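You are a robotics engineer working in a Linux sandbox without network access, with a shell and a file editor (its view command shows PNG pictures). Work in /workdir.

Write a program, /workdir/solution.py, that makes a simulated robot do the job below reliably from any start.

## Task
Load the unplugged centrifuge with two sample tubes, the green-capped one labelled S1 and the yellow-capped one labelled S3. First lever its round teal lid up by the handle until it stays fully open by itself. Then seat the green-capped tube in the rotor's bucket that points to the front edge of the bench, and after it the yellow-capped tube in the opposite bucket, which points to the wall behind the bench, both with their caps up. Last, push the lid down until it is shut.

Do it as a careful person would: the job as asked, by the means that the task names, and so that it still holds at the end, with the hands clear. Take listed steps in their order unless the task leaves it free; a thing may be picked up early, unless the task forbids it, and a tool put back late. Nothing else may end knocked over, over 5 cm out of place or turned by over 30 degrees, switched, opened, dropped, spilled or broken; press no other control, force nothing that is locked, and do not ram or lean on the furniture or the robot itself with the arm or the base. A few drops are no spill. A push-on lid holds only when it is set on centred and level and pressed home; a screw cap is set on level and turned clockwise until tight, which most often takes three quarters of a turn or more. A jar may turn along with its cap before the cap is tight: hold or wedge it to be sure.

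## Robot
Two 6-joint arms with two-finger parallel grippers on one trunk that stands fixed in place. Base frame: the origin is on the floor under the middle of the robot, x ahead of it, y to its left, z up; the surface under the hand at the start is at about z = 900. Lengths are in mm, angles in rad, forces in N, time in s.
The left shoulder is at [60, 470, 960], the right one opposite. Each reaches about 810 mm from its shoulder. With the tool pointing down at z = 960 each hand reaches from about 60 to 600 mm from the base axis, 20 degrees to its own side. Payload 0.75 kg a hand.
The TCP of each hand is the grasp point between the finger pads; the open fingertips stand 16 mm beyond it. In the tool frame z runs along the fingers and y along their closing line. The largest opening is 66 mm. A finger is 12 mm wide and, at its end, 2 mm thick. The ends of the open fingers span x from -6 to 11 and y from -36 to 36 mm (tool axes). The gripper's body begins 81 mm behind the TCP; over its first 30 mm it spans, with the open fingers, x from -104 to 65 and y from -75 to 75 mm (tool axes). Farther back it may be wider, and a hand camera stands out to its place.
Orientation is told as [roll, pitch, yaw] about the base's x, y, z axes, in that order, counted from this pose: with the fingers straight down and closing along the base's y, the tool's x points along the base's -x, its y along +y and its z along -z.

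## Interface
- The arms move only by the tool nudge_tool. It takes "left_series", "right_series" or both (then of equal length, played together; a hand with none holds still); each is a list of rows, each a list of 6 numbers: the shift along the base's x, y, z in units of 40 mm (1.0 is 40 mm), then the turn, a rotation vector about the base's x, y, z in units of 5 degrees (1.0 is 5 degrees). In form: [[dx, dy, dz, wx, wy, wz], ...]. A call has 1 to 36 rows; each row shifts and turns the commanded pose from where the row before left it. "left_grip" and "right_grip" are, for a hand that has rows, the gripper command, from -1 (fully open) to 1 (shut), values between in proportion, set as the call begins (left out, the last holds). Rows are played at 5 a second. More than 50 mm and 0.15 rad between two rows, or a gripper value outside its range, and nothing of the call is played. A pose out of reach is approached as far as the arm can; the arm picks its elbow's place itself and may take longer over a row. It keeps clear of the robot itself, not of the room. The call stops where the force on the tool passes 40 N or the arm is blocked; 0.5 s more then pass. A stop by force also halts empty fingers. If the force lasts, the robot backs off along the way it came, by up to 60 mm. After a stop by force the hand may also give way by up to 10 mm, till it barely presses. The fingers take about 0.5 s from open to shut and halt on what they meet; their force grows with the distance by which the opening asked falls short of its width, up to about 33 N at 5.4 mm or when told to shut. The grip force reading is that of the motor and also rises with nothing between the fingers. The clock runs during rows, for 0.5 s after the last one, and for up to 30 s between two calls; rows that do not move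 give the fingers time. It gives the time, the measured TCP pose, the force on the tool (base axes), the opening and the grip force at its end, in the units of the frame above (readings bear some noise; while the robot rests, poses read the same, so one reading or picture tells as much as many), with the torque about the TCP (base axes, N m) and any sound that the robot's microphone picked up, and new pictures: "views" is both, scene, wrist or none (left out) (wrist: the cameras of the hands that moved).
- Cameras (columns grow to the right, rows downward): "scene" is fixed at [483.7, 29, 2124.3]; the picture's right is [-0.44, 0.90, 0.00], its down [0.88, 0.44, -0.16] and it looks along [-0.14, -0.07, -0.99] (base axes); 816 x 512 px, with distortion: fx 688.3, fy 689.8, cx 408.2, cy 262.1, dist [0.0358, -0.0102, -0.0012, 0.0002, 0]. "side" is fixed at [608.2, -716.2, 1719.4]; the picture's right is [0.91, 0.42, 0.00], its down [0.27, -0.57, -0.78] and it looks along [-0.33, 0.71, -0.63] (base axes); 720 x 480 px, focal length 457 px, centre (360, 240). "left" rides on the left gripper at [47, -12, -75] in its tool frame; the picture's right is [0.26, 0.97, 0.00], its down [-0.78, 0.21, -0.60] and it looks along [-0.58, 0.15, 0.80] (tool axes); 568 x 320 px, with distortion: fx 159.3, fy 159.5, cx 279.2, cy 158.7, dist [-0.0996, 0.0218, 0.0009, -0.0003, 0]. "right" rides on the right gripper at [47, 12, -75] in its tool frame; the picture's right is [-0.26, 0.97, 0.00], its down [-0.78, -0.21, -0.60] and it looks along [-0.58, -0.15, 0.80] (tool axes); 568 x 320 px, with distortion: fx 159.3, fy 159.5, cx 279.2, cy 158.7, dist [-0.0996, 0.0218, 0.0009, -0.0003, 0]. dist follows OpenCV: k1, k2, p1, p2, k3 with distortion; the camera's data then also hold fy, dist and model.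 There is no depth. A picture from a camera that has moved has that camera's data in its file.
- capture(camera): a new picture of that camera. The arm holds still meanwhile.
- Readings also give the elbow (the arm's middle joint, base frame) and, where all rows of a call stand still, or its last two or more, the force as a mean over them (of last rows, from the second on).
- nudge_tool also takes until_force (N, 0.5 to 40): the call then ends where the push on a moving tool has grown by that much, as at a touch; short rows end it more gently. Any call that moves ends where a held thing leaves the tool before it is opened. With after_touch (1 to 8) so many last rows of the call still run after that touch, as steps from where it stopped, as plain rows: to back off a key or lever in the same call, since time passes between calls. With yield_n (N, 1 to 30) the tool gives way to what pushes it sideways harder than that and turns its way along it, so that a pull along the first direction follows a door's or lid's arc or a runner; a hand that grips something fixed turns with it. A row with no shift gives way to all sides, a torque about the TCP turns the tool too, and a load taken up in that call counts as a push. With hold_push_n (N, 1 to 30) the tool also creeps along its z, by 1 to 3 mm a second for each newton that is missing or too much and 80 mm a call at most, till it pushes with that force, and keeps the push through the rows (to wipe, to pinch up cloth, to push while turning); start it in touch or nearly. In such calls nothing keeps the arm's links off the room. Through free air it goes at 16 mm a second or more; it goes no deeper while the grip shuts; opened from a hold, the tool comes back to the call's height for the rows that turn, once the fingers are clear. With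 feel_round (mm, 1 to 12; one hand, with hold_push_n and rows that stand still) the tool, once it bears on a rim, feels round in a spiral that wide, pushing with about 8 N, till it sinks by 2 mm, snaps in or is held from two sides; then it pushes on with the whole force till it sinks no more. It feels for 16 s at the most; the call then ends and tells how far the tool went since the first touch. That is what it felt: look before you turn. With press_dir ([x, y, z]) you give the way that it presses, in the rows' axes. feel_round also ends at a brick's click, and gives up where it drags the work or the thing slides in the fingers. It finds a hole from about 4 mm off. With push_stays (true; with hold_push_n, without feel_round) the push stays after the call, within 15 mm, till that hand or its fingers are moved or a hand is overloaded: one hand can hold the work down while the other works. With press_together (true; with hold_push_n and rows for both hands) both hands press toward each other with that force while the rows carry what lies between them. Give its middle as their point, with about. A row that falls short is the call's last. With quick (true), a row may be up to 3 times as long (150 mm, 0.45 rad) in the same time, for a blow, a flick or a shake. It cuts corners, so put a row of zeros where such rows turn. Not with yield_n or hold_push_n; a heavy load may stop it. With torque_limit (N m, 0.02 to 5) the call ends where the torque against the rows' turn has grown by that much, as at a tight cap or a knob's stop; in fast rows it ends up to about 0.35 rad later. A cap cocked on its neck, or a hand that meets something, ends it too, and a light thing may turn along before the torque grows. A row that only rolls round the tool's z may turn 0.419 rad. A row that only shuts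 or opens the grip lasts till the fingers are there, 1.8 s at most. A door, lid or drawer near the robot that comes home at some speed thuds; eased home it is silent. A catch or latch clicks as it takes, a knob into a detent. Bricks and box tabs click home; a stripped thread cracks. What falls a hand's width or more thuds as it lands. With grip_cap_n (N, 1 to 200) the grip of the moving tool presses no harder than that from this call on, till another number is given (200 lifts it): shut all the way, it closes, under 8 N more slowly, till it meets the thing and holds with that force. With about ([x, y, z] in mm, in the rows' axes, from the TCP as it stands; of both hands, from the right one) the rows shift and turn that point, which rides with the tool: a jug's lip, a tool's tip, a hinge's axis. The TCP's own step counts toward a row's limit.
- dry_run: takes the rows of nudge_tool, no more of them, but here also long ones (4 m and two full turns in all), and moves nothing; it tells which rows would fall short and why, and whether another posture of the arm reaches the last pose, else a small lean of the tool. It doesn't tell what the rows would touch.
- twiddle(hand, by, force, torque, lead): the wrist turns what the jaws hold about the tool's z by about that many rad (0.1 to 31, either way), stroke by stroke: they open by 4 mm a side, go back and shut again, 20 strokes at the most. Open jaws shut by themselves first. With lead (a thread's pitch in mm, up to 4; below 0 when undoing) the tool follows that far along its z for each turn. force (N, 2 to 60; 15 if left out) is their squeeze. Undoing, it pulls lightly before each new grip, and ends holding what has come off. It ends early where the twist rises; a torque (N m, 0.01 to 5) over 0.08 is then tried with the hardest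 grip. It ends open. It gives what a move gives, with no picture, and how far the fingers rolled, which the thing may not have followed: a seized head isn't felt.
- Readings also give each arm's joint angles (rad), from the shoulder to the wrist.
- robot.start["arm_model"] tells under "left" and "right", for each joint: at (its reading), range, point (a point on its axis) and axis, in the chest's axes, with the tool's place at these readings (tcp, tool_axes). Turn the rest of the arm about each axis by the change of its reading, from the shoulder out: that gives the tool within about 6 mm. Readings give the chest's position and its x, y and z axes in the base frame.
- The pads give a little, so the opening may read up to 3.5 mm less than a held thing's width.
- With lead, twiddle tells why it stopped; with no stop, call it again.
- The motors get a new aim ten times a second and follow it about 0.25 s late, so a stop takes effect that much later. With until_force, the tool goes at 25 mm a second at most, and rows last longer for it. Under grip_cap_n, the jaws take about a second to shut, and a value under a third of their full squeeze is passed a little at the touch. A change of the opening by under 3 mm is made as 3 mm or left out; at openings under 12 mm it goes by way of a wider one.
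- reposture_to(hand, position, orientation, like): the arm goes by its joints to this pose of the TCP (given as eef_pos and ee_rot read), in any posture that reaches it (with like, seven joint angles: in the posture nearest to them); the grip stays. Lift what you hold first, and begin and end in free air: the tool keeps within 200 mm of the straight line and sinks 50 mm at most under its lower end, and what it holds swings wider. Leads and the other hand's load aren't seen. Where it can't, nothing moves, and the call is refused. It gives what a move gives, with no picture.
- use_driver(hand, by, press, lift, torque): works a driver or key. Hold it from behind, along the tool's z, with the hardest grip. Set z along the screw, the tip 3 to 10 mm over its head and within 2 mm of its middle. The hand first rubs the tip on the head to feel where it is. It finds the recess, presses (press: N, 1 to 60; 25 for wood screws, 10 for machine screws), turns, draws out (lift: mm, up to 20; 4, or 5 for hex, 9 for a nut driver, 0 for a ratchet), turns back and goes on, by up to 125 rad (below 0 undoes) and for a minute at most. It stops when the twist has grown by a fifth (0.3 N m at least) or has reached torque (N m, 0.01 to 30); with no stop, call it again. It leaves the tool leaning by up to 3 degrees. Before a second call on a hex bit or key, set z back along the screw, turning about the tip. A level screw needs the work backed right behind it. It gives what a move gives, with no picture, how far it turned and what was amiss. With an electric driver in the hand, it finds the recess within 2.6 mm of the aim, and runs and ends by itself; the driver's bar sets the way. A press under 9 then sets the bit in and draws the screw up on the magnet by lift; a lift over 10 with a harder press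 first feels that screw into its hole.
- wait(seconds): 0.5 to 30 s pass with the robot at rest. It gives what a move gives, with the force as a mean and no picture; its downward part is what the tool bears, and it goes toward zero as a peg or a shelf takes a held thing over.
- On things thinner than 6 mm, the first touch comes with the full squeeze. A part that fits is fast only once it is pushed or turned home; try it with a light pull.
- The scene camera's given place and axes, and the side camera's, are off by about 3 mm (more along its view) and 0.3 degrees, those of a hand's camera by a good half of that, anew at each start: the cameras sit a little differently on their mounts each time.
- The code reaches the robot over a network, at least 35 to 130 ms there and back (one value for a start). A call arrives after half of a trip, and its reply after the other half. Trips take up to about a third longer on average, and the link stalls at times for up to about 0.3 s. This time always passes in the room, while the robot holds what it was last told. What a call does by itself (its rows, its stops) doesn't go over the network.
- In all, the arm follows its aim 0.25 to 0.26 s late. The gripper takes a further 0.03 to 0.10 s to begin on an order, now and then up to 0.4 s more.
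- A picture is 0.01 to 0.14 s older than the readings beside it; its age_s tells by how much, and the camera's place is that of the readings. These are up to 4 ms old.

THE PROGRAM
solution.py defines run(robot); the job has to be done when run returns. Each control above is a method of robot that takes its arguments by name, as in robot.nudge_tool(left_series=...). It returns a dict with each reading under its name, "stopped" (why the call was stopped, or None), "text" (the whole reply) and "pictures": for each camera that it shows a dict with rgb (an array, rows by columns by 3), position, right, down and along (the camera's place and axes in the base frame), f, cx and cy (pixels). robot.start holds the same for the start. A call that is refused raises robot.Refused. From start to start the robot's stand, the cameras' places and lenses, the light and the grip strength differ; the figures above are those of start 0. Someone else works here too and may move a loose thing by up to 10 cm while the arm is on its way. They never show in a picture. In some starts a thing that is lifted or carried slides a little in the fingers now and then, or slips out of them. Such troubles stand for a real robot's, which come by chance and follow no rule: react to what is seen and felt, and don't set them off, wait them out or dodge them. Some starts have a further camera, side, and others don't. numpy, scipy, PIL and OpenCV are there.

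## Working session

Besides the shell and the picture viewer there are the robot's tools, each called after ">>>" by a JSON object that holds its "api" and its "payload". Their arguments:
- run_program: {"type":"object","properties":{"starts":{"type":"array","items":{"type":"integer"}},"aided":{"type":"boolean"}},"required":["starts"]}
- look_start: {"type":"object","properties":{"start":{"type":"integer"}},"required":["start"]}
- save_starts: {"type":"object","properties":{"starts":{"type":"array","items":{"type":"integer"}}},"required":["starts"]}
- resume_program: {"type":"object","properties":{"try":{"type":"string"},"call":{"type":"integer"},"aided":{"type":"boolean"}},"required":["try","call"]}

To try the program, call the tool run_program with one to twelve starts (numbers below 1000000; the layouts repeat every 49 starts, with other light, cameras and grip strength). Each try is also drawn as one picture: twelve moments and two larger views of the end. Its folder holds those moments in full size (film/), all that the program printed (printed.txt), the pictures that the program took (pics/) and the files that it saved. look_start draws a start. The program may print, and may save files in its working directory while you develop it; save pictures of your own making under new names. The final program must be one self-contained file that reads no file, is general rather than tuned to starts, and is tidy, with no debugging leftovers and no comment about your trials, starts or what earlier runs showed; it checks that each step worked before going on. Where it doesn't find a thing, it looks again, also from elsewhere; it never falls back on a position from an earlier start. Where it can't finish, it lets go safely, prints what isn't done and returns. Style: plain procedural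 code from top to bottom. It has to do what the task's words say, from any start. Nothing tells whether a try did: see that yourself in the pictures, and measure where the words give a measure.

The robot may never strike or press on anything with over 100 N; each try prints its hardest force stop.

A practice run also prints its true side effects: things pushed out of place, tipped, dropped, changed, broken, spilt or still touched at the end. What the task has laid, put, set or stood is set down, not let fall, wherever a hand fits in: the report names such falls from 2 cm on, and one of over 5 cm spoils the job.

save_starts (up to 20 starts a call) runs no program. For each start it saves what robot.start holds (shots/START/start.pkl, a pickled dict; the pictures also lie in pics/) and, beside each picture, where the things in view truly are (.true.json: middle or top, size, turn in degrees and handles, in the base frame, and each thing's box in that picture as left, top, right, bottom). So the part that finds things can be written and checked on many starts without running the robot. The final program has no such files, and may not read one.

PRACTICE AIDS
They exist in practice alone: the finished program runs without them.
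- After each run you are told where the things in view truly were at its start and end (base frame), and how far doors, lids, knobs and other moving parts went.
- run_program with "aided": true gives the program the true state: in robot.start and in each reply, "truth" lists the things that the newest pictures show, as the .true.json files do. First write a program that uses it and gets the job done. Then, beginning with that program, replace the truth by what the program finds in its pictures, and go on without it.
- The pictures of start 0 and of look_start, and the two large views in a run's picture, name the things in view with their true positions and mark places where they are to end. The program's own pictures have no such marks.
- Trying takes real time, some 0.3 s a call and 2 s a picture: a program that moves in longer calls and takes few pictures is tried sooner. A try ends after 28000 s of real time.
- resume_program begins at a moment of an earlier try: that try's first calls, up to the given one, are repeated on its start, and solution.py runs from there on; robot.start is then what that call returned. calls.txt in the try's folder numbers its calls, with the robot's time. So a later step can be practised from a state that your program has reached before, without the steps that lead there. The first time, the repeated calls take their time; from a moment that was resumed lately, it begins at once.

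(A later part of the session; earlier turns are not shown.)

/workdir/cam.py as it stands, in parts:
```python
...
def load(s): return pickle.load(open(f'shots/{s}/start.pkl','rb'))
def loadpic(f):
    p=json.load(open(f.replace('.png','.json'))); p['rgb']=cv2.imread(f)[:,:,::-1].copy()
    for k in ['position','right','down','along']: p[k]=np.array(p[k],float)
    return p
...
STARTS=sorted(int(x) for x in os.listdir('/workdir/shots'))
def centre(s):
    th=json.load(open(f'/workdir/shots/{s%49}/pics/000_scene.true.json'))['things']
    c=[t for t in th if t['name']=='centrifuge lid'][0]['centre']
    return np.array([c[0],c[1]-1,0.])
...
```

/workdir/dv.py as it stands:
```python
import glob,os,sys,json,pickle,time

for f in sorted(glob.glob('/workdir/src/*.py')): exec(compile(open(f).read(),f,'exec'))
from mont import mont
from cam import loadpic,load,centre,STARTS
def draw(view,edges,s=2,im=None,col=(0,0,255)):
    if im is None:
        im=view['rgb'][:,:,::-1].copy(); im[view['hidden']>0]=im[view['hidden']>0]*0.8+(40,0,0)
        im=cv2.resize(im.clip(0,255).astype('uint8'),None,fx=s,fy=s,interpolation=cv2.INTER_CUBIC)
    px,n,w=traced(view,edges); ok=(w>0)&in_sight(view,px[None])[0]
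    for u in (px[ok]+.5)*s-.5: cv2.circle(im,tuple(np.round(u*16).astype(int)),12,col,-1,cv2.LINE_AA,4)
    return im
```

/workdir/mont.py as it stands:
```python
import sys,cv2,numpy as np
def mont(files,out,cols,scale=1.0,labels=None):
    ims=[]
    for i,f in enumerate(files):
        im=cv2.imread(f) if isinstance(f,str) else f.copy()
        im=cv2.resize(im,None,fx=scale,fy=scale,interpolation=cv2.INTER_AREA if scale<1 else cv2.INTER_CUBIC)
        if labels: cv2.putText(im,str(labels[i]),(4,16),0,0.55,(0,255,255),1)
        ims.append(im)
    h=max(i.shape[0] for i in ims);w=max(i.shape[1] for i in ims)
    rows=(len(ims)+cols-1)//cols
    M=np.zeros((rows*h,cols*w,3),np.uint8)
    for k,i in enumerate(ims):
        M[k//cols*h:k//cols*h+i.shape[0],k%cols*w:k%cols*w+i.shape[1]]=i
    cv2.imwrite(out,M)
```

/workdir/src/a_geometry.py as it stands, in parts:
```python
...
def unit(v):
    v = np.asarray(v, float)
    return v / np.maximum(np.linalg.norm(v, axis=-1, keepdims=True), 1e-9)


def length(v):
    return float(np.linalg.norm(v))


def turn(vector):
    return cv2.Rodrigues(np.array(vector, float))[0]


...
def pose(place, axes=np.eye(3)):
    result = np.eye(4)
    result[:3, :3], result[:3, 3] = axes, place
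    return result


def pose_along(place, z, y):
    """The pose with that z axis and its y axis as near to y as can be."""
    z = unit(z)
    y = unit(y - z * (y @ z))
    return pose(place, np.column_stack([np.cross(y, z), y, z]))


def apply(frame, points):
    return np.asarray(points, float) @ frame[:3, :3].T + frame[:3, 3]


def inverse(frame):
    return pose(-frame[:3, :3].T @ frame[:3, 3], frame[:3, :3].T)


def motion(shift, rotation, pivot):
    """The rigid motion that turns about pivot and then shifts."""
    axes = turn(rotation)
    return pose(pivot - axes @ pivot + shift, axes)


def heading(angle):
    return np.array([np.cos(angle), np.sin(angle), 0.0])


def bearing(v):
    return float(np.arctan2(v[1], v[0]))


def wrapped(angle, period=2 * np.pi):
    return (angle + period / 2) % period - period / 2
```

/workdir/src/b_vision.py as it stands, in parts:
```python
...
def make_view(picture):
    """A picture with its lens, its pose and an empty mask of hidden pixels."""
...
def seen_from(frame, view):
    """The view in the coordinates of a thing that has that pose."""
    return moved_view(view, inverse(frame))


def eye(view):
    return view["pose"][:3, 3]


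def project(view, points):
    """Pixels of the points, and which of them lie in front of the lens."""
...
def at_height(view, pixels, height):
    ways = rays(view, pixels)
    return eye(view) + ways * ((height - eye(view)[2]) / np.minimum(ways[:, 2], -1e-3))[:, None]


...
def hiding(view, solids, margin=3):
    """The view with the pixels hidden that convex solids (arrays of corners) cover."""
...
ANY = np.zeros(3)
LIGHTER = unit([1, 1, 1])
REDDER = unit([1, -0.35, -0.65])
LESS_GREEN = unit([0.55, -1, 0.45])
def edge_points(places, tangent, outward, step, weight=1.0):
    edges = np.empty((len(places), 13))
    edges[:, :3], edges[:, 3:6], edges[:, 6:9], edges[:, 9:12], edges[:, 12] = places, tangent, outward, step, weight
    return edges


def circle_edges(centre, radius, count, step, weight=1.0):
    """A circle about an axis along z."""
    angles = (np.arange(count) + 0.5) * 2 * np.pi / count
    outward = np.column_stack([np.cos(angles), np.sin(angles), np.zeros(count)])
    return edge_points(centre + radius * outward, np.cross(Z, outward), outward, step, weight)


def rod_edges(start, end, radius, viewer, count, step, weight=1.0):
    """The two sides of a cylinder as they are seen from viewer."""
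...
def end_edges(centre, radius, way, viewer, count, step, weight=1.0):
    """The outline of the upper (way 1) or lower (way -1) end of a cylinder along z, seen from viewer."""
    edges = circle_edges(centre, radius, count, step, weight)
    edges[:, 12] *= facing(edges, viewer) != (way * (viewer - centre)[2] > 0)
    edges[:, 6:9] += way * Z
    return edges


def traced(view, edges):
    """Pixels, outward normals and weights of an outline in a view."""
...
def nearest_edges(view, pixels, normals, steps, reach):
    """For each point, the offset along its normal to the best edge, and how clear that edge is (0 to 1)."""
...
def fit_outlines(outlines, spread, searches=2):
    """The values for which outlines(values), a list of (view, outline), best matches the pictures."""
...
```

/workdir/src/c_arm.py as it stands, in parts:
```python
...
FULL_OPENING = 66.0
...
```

View /workdir/m.png

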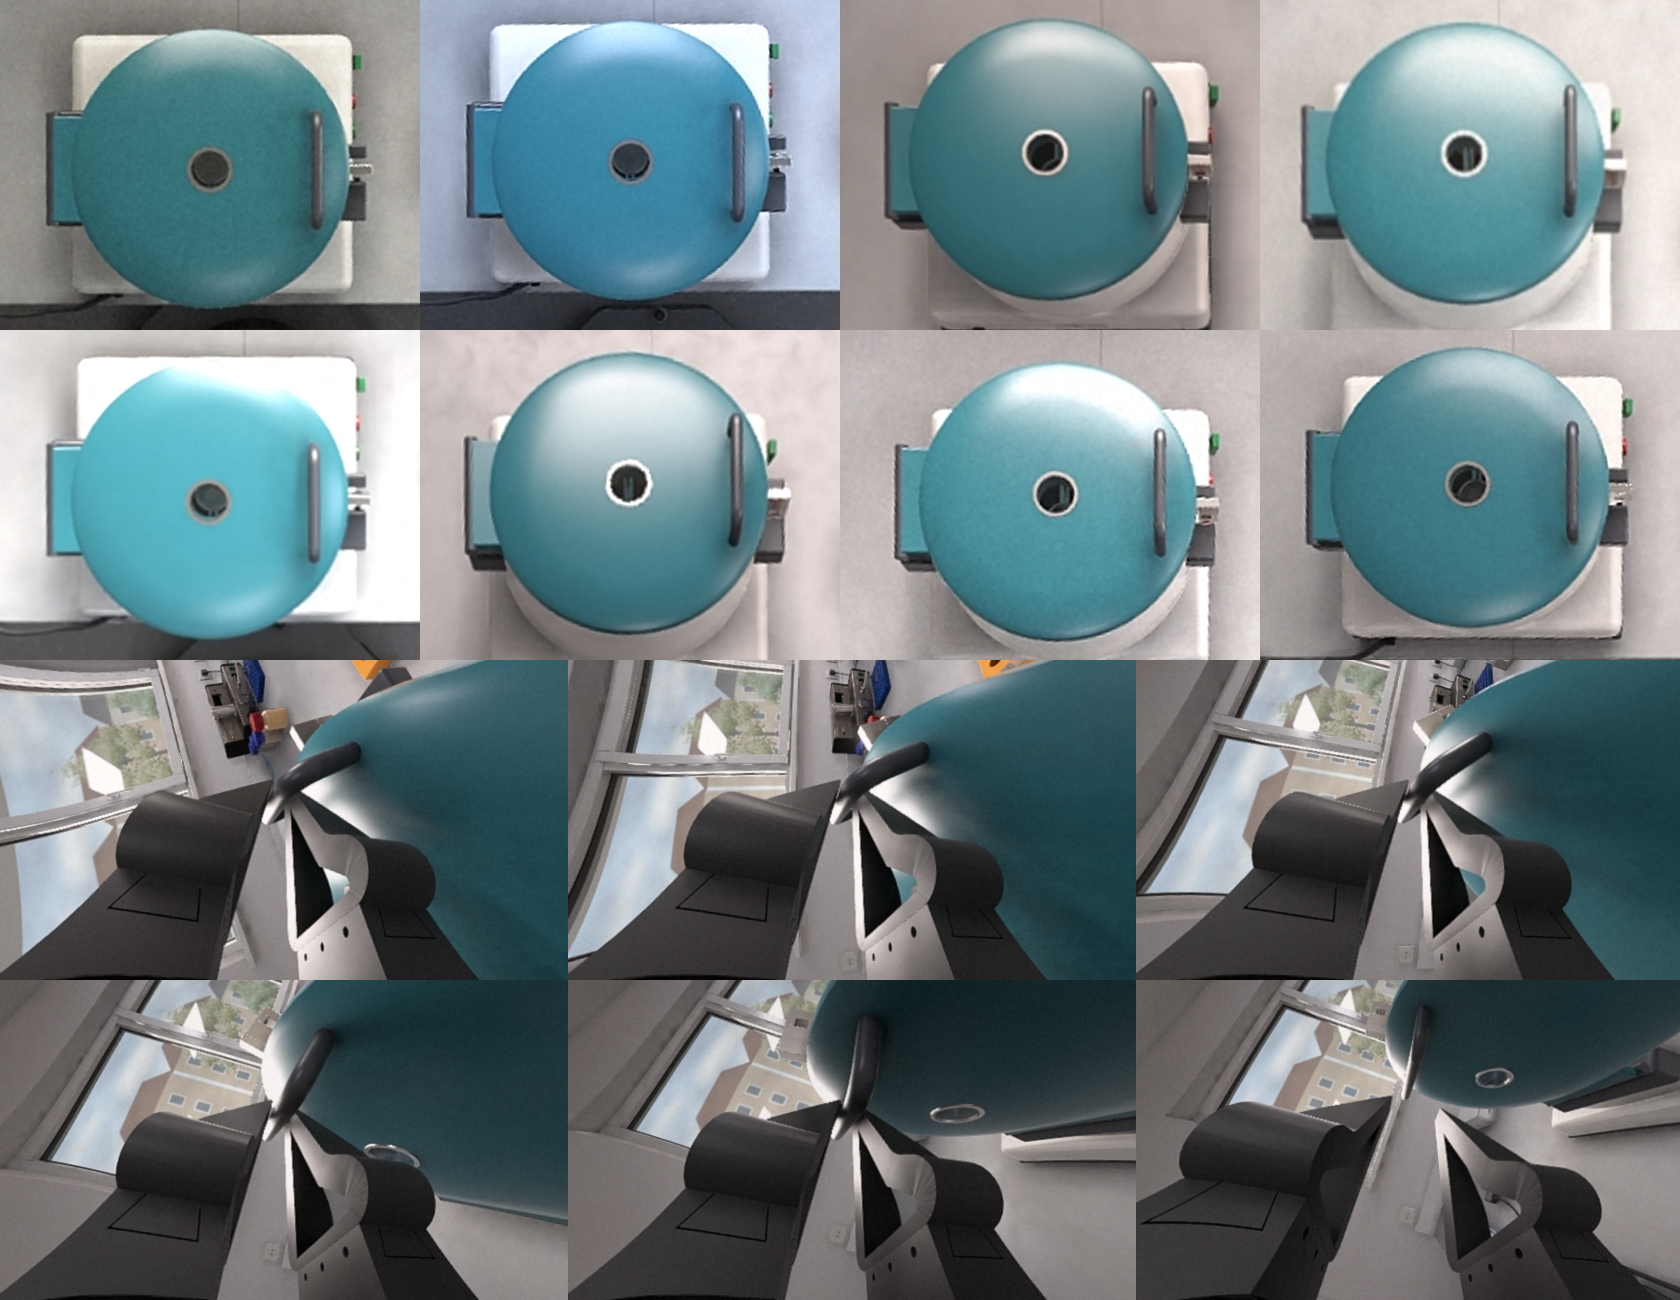

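```bash
cd /workdir && python - <<'E'
s=open('src/b_vision.py').read()
s+='''

def match(view, edges):
    """How much of an outline has a clear edge close by."""
    pixels, normals, weights = traced(view, edges)
    offsets, clearness = nearest_edges(view, pixels, normals, edges[:, 9:12], 2.5)
    return weights @ (clearness / (1 + (offsets / 2) ** 2))
'''
open('src/b_vision.py','w').write(s)
E
cat > src/d_shapes.py <<'E'

# ---------------------------------------------------------------- the shapes of the things, each in its own frame

BENCH = 900.0

# A finger, in the tool's frame and with y counted from its pad: its corners in the hand camera's picture.
FINGER_CORNERS = np.array([[19.8, 20.2, -34], [9.2, 0.2, 17], [-1.5, 0.5, 17], [-23.1, 5.1, -54]])
FINGER_HULL = np.array([[x, y, z] for xs, ys, z in (((-3, 9), (0, 2), 17), ((-17, 20), (5, 20), -34),
                                                    ((-23, 26), (5, 27), -54), ((-22, 22), (5, 45), -81))
                        for x in xs for y in ys])

# The stand: origin on the bench under its middle, y along its long side.
STAND_SIZE = np.array([78.0, 170.0, 30.0])
STAND_HOLES = [np.array([x, y, STAND_SIZE[2]]) for x in (-19, 19) for y in (-60, -20, 20, 60)]
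HOLE_RADIUS, STAND_BEVEL = 9.0, 0.4

# A tube: origin in the middle of its cap, z from the foot to the cap.
CAP_RADIUS, CAP_HALF_HEIGHT = 9.3, 4.85
TUBE_RADIUS, TUBE_FOOT = 7.7, -61.5

# The centrifuge: origin on the bench under the rotor's axis, y toward the hinge. The lid's parts as when it is shut.
LID_RADIUS, LID_HEIGHT = 117.5, 160.0
WINDOW_RADIUS, WINDOW_HEIGHT = 15.0, 175.0
HINGE = np.array([0.0, 134.0, 157.0])
HANDLE = np.array([0.0, -88.0, 201.0])
HANDLE_RADIUS, HANDLE_HALF_LENGTH = 5.0, 42.5
RIM_HEIGHT, RIM_RADIUS, GASKET_RADII = 152.8, 99.7, (105.2, 111.9)
BUCKET_ORBIT, BUCKET_RADII, BUCKET_TOP, BUCKET_FLOOR = 55.0, (9.0, 12.0), 111.5, 80.0


def box(low, high):
    return np.array([[x, y, z] for x in (low[0], high[0]) for y in (low[1], high[1]) for z in (low[2], high[2])], float)


def drum(radius, low, high):
    return np.array([radius * heading(a) + z * Z for a in np.arange(12) * np.pi / 6 for z in (low, high)])


def placed(frame, solids):
    return [apply(frame, corners) for corners in solids]


def finger_solids(opening):
    return [(FINGER_HULL + opening / 2 * Y) * [1, side, 1] for side in (1, -1)]


def tube_solids():
    return [drum(CAP_RADIUS, -CAP_HALF_HEIGHT, CAP_HALF_HEIGHT), drum(TUBE_RADIUS, TUBE_FOOT, 0)]


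def centrifuge_solids():
    return [box((-120, -142, 0), (120, 136, 60)), drum(LID_RADIUS, 60, LID_HEIGHT)]


def lid_turn(angle):
    return motion(0, -angle * X, HINGE)


def finger_outline(view):
    edges = []
    for start, end, outward, count in zip(FINGER_CORNERS, FINGER_CORNERS[1:], (X + Y, Z - Y, -X - Y), (12, 6, 14)):
        places = np.linspace(start, end, count + 2)[1:-1] + FULL_OPENING / 2 * Y
        for mirror in (np.ones(3), X - Y + Z):
            edges.append(edge_points(places * mirror, unit(end - start) * mirror, outward * mirror, LIGHTER))
    return view, np.vstack(edges)


def stand_outline(view):
    edges = [circle_edges(hole, HOLE_RADIUS, 12, LIGHTER) for hole in STAND_HOLES]
    for outward in (X, Y, -X, -Y):
        along = np.cross(Z, outward)
        side = STAND_SIZE * (outward / 2 + np.outer(np.linspace(-0.45, 0.45, 12), along))
        if (eye(view) - side[0]) @ outward > 0:
            edges.append(edge_points(side, along, outward - Z, -REDDER, 0.3))
        else:
            edges.append(edge_points(side + STAND_SIZE * Z - STAND_BEVEL * (outward + Z), along, outward + Z, -REDDER))
    return view, np.vstack(edges)


def cap_outline(view):
    viewer, top = eye(view), CAP_HALF_HEIGHT * Z
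    return view, np.vstack([rod_edges(-0.8 * top, 0.8 * top, CAP_RADIUS, viewer, 5, LESS_GREEN),
                            end_edges(top, CAP_RADIUS, 1, viewer, 24, LESS_GREEN),
                            end_edges(-top, CAP_RADIUS, -1, viewer, 24, LESS_GREEN)])


def tube_outline(view):
    return view, np.vstack([cap_outline(view)[1],
                            rod_edges(-12 * Z, (TUBE_FOOT + 4) * Z, TUBE_RADIUS, eye(view), 16, ANY)])


def handle_outline(view):
    ends = [HANDLE + side * HANDLE_HALF_LENGTH * X for side in (-1, 1)]
    edges = [rod_edges(end - 10 * Z, end - 28 * Z, HANDLE_RADIUS, eye(view), 4, MORE_TEAL, 0.5) for end in ends]
    edges.append(rod_edges(ends[0] + 8 * X, ends[1] - 8 * X, HANDLE_RADIUS, eye(view), 16, MORE_TEAL))
    return view, np.vstack(edges)


def lid_outline(view):
    return view, np.vstack([handle_outline(view)[1], circle_edges(LID_HEIGHT * Z, LID_RADIUS, 90, REDDER),
                            circle_edges(WINDOW_HEIGHT * Z, WINDOW_RADIUS, 24, LIGHTER)])
E
cat > src/e_find.py <<'E'

# ---------------------------------------------------------------- finding things in a picture

HUES = {"teal": (165, 205), "orange": (18, 56), "green": (100, 165), "yellow": (43, 75)}


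def coloured(view, colour):
    """The mask of the pixels of that colour, once the picture's colour cast is taken out."""
    rgb = cv2.GaussianBlur(view["rgb"], (0, 0), 0.8)
    plain = np.vstack([rgb[(rgb.max(axis=2) < 245) & (rgb.min(axis=2) > 0.6 * rgb.max(axis=2) + 5)], np.ones(3)])
    cast = np.median(plain / plain.mean(axis=1, keepdims=True), axis=0).astype(np.float32)
    hue, saturation, value = cv2.split(cv2.cvtColor(rgb / cast, cv2.COLOR_RGB2HSV))
    low, high = HUES[colour]
    return (hue > low) & (hue < high) & (saturation > 0.28) & (value > 25) & (view["hidden"] == 0)


def patches(view, colour, height):
    """The patches of a colour, largest first, each as points at that height."""
    mask = cv2.morphologyEx(coloured(view, colour).astype(np.uint8), cv2.MORPH_OPEN, np.ones((3, 3)))
    mask = cv2.morphologyEx(mask, cv2.MORPH_CLOSE, np.ones((7, 7)))
    contours = sorted(cv2.findContours(mask, cv2.RETR_EXTERNAL, cv2.CHAIN_APPROX_NONE)[0], key=cv2.contourArea)
    return [at_height(view, contour, height)[:, :2].astype(np.float32) for contour in contours[:-5:-1]]


def on_bench(place, angle):
    return pose([place[0], place[1], BENCH], turn(angle * Z))


def fit_on_bench(view, outline, guess, spread):
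    """The pose of a thing that stands on the bench near guess, and the share of its outline that is seen."""
    def moved(values):
        return guess @ pose([values[0], values[1], 0], turn(values[2] * Z))

    fit = fit_outlines(lambda values: [outline(seen_from(moved(values), view))], spread)
    return moved(fit["values"]), fit["share"]


def find_centrifuge(view):
    """The pose of the centrifuge with its lid shut, or None."""
    for points in patches(view, "teal", BENCH + LID_HEIGHT):
        middle, radius = cv2.minEnclosingCircle(points)
        if 0.8 < radius / LID_RADIUS < 1.4:
            found, _ = fit_on_bench(view, lid_outline, on_bench(middle, 0), [12, 12, 1e-3])
            turned = [found @ pose(0, turn(angle * Z)) for angle in np.radians(np.arange(-180, 180, 4))]
            found = max(turned, key=lambda guess: match(*handle_outline(seen_from(guess, view))))
            found, share = fit_on_bench(view, lid_outline, found, [3, 3, 0.08])
            if share > 0.45:
                return found
    return None


def find_stand(view):
    for points in patches(view, "orange", BENCH + STAND_SIZE[2]):
        middle, (width, depth), degrees = cv2.minAreaRect(points)
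        if 0.7 < max(width, depth) / STAND_SIZE[1] < 1.4:
            angle = wrapped(np.radians(degrees + 90 * (width > depth)), np.pi)
            found, share = fit_on_bench(view, stand_outline, on_bench(middle, angle), [6, 6, 0.06])
            if share > 0.4:
                return found
    return None


def cap_spots(view, colour, distance):
    """The pixels that look most like the middle of a cap of that colour so far away, best first."""
    size = CAP_RADIUS * view["focal"][0] / distance
    greenness = -(view["rgb"] @ LESS_GREEN) / (view["rgb"].mean(axis=2) + 30)
    strength = (greenness * coloured(view, colour)).astype(np.float32)
    spots = cv2.GaussianBlur(strength, (0, 0), 0.5 * size) - 1.2 * cv2.GaussianBlur(strength, (0, 0), 1.2 * size)
    rows, columns = np.nonzero((spots == cv2.dilate(spots, np.ones((9, 9)))) & (spots > 0.015))
    return np.column_stack([columns, rows])[np.argsort(-spots[rows, columns])]


def lying(place, angle):
    """The pose of a lying tube whose cap is at that place and points that way."""
    return pose_along(place, heading(angle), heading(angle - np.pi / 2))


def over_stand(stand, point):
    return bool(np.all(np.abs(apply(inverse(stand), point)[:2]) < STAND_SIZE[:2] / 2))


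def find_lying_tube(view, colour, stand, within=350):
    """The pose of the tube of that colour on the stand or on the bench round it, or None."""
    guesses = []
    for pixel in cap_spots(view, colour, length(eye(view) - stand[:3, 3]))[:8]:
        for support in (0, STAND_SIZE[2]):
            cap = at_height(view, pixel, BENCH + support + TUBE_RADIUS + 0.5)[0]
            tubes = [lying(cap, angle) for angle in np.radians(np.arange(0, 360, 4))]
            tubes = [tube for tube in tubes if over_stand(stand, apply(tube, TUBE_FOOT / 2 * Z)) == (support > 0)]
            if length(cap - stand[:3, 3]) < within:
                guesses += [(match(*tube_outline(seen_from(tube, view))), tube) for tube in tubes]
    best, best_share = None, 0.35
    for _, guess in sorted(guesses, key=lambda entry: -entry[0])[:8]:
        def moved(values):
            return motion([values[0], values[1], 0], values[2] * Z, guess[:3, 3]) @ guess

        fit = fit_outlines(lambda values: [tube_outline(seen_from(moved(values), view))], [2, 2, 0.08], 0)
        if fit["share"] > best_share:
            best, best_share = moved(fit["values"]), fit["share"]
    return best
E
cat > x7.py <<'E'
from dv import *
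for s in STARTS:
    v=make_view(load(s)['pictures']['scene']);C=centre(s);t=time.time()
    c=find_centrifuge(v);S=find_stand(v)
    if c is None or S is None: print(s,'NONE',c is None,S is None);continue
    w=hiding(v,placed(c,centrifuge_solids()),0)
    T=[find_lying_tube(w,k,S) for k in('green','yellow')]
    sh=lambda o,f:round(match(*o(seen_from(f,v)))/o(seen_from(f,v))[1][:,12].sum(),2)
    print(s,(c[:3,3]-C)[:2],round(np.degrees(bearing(c[:,0])),1),sh(lid_outline,c),(S[:3,3]-C+[0,310,0])[:2],round(np.degrees(bearing(S[:,0])),1),sh(stand_outline,S),*[t if t is None else (apply(inverse(S),t[:3,3]).round(1).tolist(),round(np.degrees(bearing(-t[:,2]))),float(sh(tube_outline,t))) for t in T],round(time.time()-t,1))
for s in [0,1,4,6,22,36]:
    v=make_view(loadpic(sorted(glob.glob(f'runs/013_start{s}/pics/*_scene.png'))[-1]))
    c=find_centrifuge(v);S=find_stand(v);w=hiding(v,placed(c,centrifuge_solids()),0)
    print(s,S[:3,3],*[t if t is None else (t[:3,3].round(1).tolist(),round(np.degrees(bearing(-t[:,2])))-90,float(sh(tube_outline,t))) for t in [find_lying_tube(w,k,S) for k in('green','yellow')]])
E
python x7.py
```

```text
Traceback (most recent call last):
  File "/workdir/x7.py", line 4, in <module>
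    c=find_centrifuge(v);S=find_stand(v)
  File "/workdir/src/e_find.py", line 43, in find_centrifuge
    found, _ = fit_on_bench(view, lid_outline, on_bench(middle, 0), [12, 12, 1e-3])
               ~~~~~~~~~~~~^^^^^^^^^^^^^^^^^^^^^^^^^^^^^^^^^^^^^^^^^^^^^^^^^^^^^^^^
  File "/workdir/src/e_find.py", line 34, in fit_on_bench
    fit = fit_outlines(lambda values: [outline(seen_from(moved(values), view))], spread)
  File "/workdir/src/b_vision.py", line 224, in fit_outlines
    guesses = [np.zeros(len(spread))] + [search_outlines(outlines, spread, rng) for _ in range(searches)]
                                         ~~~~~~~~~~~~~~~^^^^^^^^^^^^^^^^^^^^^^^
  File "/workdir/src/b_vision.py", line 166, in search_outlines
    for view, pixels, normals, weights, steps, slopes in linearised(outlines, middle * spread, spread):
                                                         ~~~~~~~~~~^^^^^^^^^^^^^^^^^^^^^^^^^^^^^^^^^^^
  File "/workdir/src/b_vision.py", line 147, in linearised
    base = outlines(values)
  File "/workdir/src/e_find.py", line 34, in <lambda>
    fit = fit_outlines(lambda values: [outline(seen_from(moved(values), view))], spread)
                                       ~~~~~~~^^^^^^^^^^^^^^^^^^^^^^^^^^^^^^^^
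  File "/workdir/src/d_shapes.py", line 100, in lid_outline
    return view, np.vstack([handle_outline(view)[1], circle_edges(LID_HEIGHT * Z, LID_RADIUS, 90, REDDER),
                            ~~~~~~~~~~~~~~^^^^^^
  File "/workdir/src/d_shapes.py", line 94, in handle_outline
    edges = [rod_edges(end - 10 * Z, end - 28 * Z, HANDLE_RADIUS, eye(view), 4, MORE_TEAL, 0.5) for end in ends]
                                                                                ^^^^^^^^^
NameError: name 'MORE_TEAL' is not defined
```

```bash
cd /workdir && sed -i 's/^LESS_GREEN = .*/&\nMORE_TEAL = unit([-0.8, 1, 1])/' src/b_vision.py && python x7.py | tr -d ',' | tr -s ' '
```

```text
0 [-3.3 -0.4] 0.9 0.65 [-2.4 -0.3] 0.0 0.87 ([-47.7 60.2 38.2] 0 0.84) ([-47.6 -59.6 38.2] 0 0.69) 1.5
1 [-3.3 -1.4] -0.2 0.72 [-2.9 -1.1] -0.2 0.87 ([-47.2 59.7 38.2] 0 0.75) ([-47.2 -60.0 38.2] 0 0.66) 1.4
2 [ 1.4 -3.8] 0.4 0.66 [ 1.6 -3.8] -0.0 0.84 ([-47.5 59.6 38.2] 2 0.79) ([-47.5 -60.1 38.2] 0 0.69) 1.5
3 [-6.4 2.5] 0.0 0.7 [-7.7 3.1] -0.2 0.89 ([-47.3 59.4 38.2] 3 0.79) ([-47.1 -59.7 38.2] 0 0.67) 1.5
4 [ 2.3 -3.2] 0.4 0.69 [ 4.3 -3.9] 0.3 0.84 ([-47.8 60.2 38.2] -1 0.75) ([-47.4 -60.8 38.2] 7 0.65) 1.4
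5 [-4.8 2.4] -0.5 0.63 [-3. 2.5] 0.1 0.88 ([-48.0 60.5 38.2] 0 0.78) ([-48.3 -59.5 38.2] -1 0.63) 1.5
6 [-3.4 1. ] -0.3 0.69 [-3.3 2. ] -0.1 0.85 ([-47.4 59.4 38.2] 2 0.8) ([-47.1 -60.2 38.2] 0 0.65) 1.4
7 [6.2 0.1] -0.0 0.68 [7.7 0.5] -0.2 0.89 ([-47.3 59.8 38.2] 0 0.81) ([-47.2 -60.0 38.2] 0 0.74) 1.4
8 [5.7 1. ] -0.3 0.68 [3.7 0.6] -0.4 0.87 ([-47.1 60.2 38.2] 0 0.81) ([-47.2 -60.4 38.2] 0 0.68) 1.5
9 [-1.2 -2.6] 0.3 0.66 [-0.8 -2.8] 0.1 0.85 ([-47.4 60.3 38.2] 0 0.8) ([-47.4 -59.7 38.2] 0 0.69) 1.4
10 [ 1.2 -1.1] -0.2 0.68 [ 2.3 -0.6] 0.1 0.86 ([-47.2 59.4 38.2] 2 0.77) ([-47.0 -59.7 38.2] 0 0.71) 1.4
11 [-9.5 3.7] -0.3 0.7 [-9.8 5.5] -0.1 0.84 ([-47.1 59.1 38.2] 6 0.68) ([-49.2 -60.0 38.2] 0 0.62) 1.4
12 [-6.2 0.5] 0.3 0.68 [-3.3 -0.1] 0.4 0.84 ([-48.0 60.2 38.2] 4 0.79) ([-47.9 -59.8 38.2] 0 0.68) 1.4
13 NONE True False
14 [ 4.2 -0.4] 0.0 0.73 [5.5 0.2] 0.2 0.87 ([-47.9 59.8 38.2] 0 0.8) ([-47.7 -59.6 38.2] 0 0.75) 1.2
15 [-4.2 -1.3] 0.2 0.71 [-5. -0.3] -0.1 0.89 ([-46.7 59.5 38.2] 0 0.79) ([-46.8 -60.0 38.2] 0 0.73) 1.1
16 [4.5 1.2] 0.1 0.64 [ 7.5 -0. ] 0.2 0.91 ([-47.5 60.4 38.2] 0 0.84) ([-46.9 -60.3 38.2] 0 0.75) 1.1
17 [1.9 1.3] 0.4 0.69 [2.5 1.7] 0.1 0.82 ([-47.8 59.7 38.2] 1 0.77) ([-47.6 -60.2 38.2] 1 0.69) 1.1
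18 [-0.8 -0.6] 0.1 0.7 [-1.4 -0. ] -0.3 0.82 ([-46.9 59.6 38.2] 0 0.75) ([-46.4 -60.5 38.2] 0 0.7) 1.1
19 [-2.7 2.8] 0.2 0.71 [-1.4 4.6] 0.1 0.82 ([-48.2 59.0 38.2] 7 0.7) ([-47.4 -60.5 38.2] 7 0.6) 1.4
20 [-3.9 -5.9] -0.2 0.72 [-5.6 -6.3] -0.2 0.84 ([-46.5 59.9 38.2] 0 0.83) ([-46.5 -60.3 38.2] 0 0.79) 1.1
21 NONE True False
22 [4. 4.1] 0.2 0.68 [2.7 3.8] -0.0 0.85 ([-46.4 60.0 38.2] 1 0.77) ([-46.6 -59.7 38.2] 0 0.66) 1.2
23 [-4.6 -0.9] -0.6 0.72 [-5.2 0.4] 0.2 0.9 ([-46.8 59.8 38.2] 0 0.81) ([-47.1 -59.7 38.2] 0 0.75) 1.1
24 NONE True False
25 [ 3.8 -5.2] 0.3 0.69 [ 3.3 -5.8] -0.1 0.86 ([-46.9 60.0 38.2] 0 0.79) ([-47.1 -60.2 38.2] 0 0.67) 1.1
26 [ 2.8 -0.8] -0.4 0.69 [ 1.5 -0.6] -0.3 0.84 ([-47.9 59.8 38.2] 1 0.77) ([-47.5 -59.8 38.2] 0 0.63) 1.1
27 [0.9 1.4] 0.5 0.68 [0.6 1.9] -0.1 0.84 ([-47.8 59.6 38.2] 2 0.79) ([-47.7 -60.0 38.2] 2 0.69) 1.1
28 [-1.2 -1.9] -0.5 0.71 [-0.6 -2.1] 0.1 0.87 ([-47.7 59.8 38.2] 2 0.79) ([-47.6 -59.7 38.2] 0 0.71) 1.1
29 [-1.3 -2.1] 0.0 0.68 [-1.9 -1.9] -0.0 0.85 ([-48.0 59.7 38.2] 0 0.83) ([-47.6 -59.6 38.2] 0 0.73) 1.1
30 [-6. -2.4] -0.4 0.7 [-6.3 -2.5] 0.0 0.87 ([-47.3 59.9 38.2] 1 0.84) ([-47.2 -60.2 38.2] 1 0.75) 1.1
31 [ 6.2 -4.4] 0.0 0.69 [ 4.7 -2.3] -0.5 0.86 ([-46.9 59.3 38.2] 0 0.82) ([-46.5 -59.8 38.2] 0 0.73) 1.1
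32 [ 1. -3.3] -0.3 0.7 [ 1. -3.] -0.0 0.89 ([-46.8 59.7 38.2] 0 0.81) ([-46.8 -60.1 38.2] 0 0.7) 1.1
33 [2.7 3.9] 0.8 0.66 [3.7 5.8] 0.1 0.88 ([-47.3 59.8 38.2] 0 0.76) ([-47.6 -59.3 38.2] 0 0.61) 1.1
34 [1.6 3. ] -0.2 0.65 [3.1 4. ] -0.0 0.88 ([-47.4 59.7 38.2] 5 0.71) ([-48.9 -60.3 38.2] 5 0.62) 1.1
35 NONE True False
36 [-4. 0.7] 0.4 0.71 [-4.1 1.2] 0.1 0.72 ([-47.5 59.8 38.2] 0 0.79) ([-47.6 -59.7 38.2] 0 0.72) 1.4
37 [-7.5 -4.3] -0.2 0.71 [-8.7 -4.2] -0.2 0.82 ([-48.1 59.7 38.2] 1 0.76) ([-47.4 -60.0 38.2] 0 0.66) 1.1
38 [ 6.8 -0.8] -0.3 0.69 [ 6.7 -0. ] -0.2 0.88 ([-47.1 59.5 38.2] 1 0.8) ([-46.9 -59.7 38.2] 0 0.73) 1.1
39 [-1.3 0.8] 0.4 0.7 [-0.5 1.5] 0.0 0.87 ([-47.4 59.5 38.2] 1 0.83) ([-47.0 -59.9 38.2] 0 0.75) 1.1
40 [0.5 1.6] 1.1 0.63 [0.9 1.6] -0.1 0.87 ([-47.9 60.0 38.2] 0 0.77) ([-46.9 -58.8 38.2] -1 0.6) 1.1
41 [ 9.5 -5.8] 0.1 0.72 [12.1 -6.8] 0.1 0.87 ([-47.9 60.2 38.2] -1 0.79) ([-47.6 -59.8 38.2] 0 0.64) 1.1
42 [4.6 1.4] 0.4 0.72 [4.5 0.3] 0.3 0.9 ([-47.3 60.4 38.2] 0 0.84) ([-47.5 -59.8 38.2] 0 0.74) 1.1
43 [-6.1 -4.9] 0.2 0.71 [-8.3 -4.8] -0.2 0.87 ([-47.0 59.8 38.2] 0 0.8) ([-46.9 -59.6 38.2] -1 0.73) 1.1
44 [-5. 0.8] -0.5 0.72 [-5.8 2.2] -0.2 0.86 ([-47.0 58.9 38.2] 7 0.7) ([-47.3 -59.8 38.2] 0 0.65) 1.1
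45 [3.7 1.7] 0.1 0.72 [4.2 3.1] -0.1 0.88 ([-47.1 59.4 38.2] 0 0.74) ([-46.9 -59.7 38.2] 0 0.65) 1.1
46 [1.3 0.7] -0.0 0.7 [2.2 0.7] -0.2 0.89 ([-47.3 60.1 38.2] 2 0.8) ([-47.2 -59.9 38.2] 1 0.72) 1.1
47 [-4.1 -3.1] 0.3 0.72 [-4.2 -3.3] 0.1 0.84 ([-47.6 59.9 38.2] -1 0.81) ([-47.9 -59.9 38.2] 0 0.7) 1.1
48 [2.1 3.5] -0.7 0.68 [0.6 3.8] -0.5 0.83 ([-47.6 59.9 38.2] 2 0.76) ([-47.3 -59.6 38.2] -1 0.65) 1.1
49 [8.5 1.3] -0.1 0.69 [6.6 1.2] -0.1 0.89 ([-47.0 59.8 38.2] 0 0.79) ([-47.4 -59.9 38.2] 0 0.69) 1.1
50 [-5.8 -5.7] 0.5 0.69 [-6.6 -6.5] -0.1 0.77 ([-47.7 60.2 38.2] -1 0.74) ([-47.8 -60.1 38.2] -1 0.67) 1.5
51 [1.1 1.1] -0.2 0.67 [1.6 1. ] -0.2 0.84 ([-47.2 59.9 38.2] -1 0.71) ([-46.7 -60.7 38.2] 6 0.57) 1.1
53 NONE True False
98 NONE True False
99 [ 1. -1.4] 0.2 0.68 [ 0.8 -1.3] 0.0 0.83 ([-47.7 60.0 38.2] -1 0.77) ([-47.9 -59.7 38.2] -1 0.65) 1.1
100 [ -3.7 -13.5] -0.5 0.66 [ -3. -16.2] 0.3 0.86 ([-47.3 60.0 38.2] 7 0.72) ([-47.9 -60.0 38.2] 0 0.69) 1.1
102 [-4.9 -1.5] 0.3 0.7 [-5.6 -1.3] 0.0 0.85 ([-46.6 60.0 38.2] 0 0.81) ([-46.7 -60.1 38.2] 0 0.72) 1.1
1000 [-5.4 -3.3] -0.6 0.69 [-5.4 -3.5] -0.1 0.84 ([-47.2 59.5 38.2] 6 0.68) ([-47.1 -59.7 38.2] -1 0.62) 1.1
5001 NONE True False
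77777 [-4.5 -1. ] -0.1 0.72 [-4.8 -0.2] -0.0 0.87 ([-47.1 59.8 38.2] -1 0.79) ([-47.7 -59.7 38.2] 0 0.71) 1.1
0 [ 489.8 -356. 900. ] ([339.0 -229.8 908.2] -41 0.65) ([401.0 -388.4 938.2] -117 0.64)
1 [ 586.4 -227.1 900. ] ([489.7 -182.6 908.2] -41 0.6) ([532.9 -337.5 908.2] -122 0.63)
4 [ 491. -255.2 900. ] ([342.8 -133.2 908.2] -36 0.66) ([399.5 -297.9 908.2] -119 0.7)
6 [ 437.7 -272.1 900. ] ([334.0 -228.7 908.2] -35 0.63) ([393.3 -380.9 908.2] -129 0.53)
22 [ 575.6 -339.3 900. ] ([442.6 -224.6 908.2] -39 0.62) ([494.0 -364.9 938.2] -128 0.65)
36 [ 539.6 -243. 900. ] ([431.5 -229.8 908.2] -39 0.59) ([484.4 -387.5 908.2] -123 0.68)
```

```bash
cd /workdir && cat > x2.py <<'E'
from dv import *
ims=[]
for s in [13,21,24,35,53,98,5001,0]:
    v=make_view(load(s)['pictures']['scene']);C=centre(s)
    print(s,[round(cv2.minEnclosingCircle(p)[1]) for p in patches(v,'teal',1060)], cv2.minEnclosingCircle(patches(v,'teal',1060)[0])[0]-C[:2])
    f,sh=fit_on_bench(v,lid_outline,on_bench(C,0),[6,6,.02]);print(sh)
    u=project(v,C+[0,0,1060])[0][0].astype(int)
    im=draw(*lid_outline(seen_from(f,dict(v,hidden=0*v['hidden']))),2)
    ims.append(im[max(0,2*u[1]-200):2*u[1]+200,2*u[0]-200:2*u[0]+200])
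mont(ims,'m.png',4,1)
E
python x2.py
```

```text
13 [131] [ 4.5 14.3]
0.43745239562132265
21 [129] [ 4.1 10.5]
0.4369218092337516
24 [130] [-5.6 18.9]
0.4060324654734933
35 [130] [ 0.7 12.9]
0.4315159153320544
53 [131] [ 4.8 17.7]
0.4118225206602297
98 [130] [ 8.6 11. ]
0.42008245531812005
5001 [131] [-1.8 13.3]
0.4236420626392273
0 [130] [-3.2 10.8]
0.47537263631590904
```

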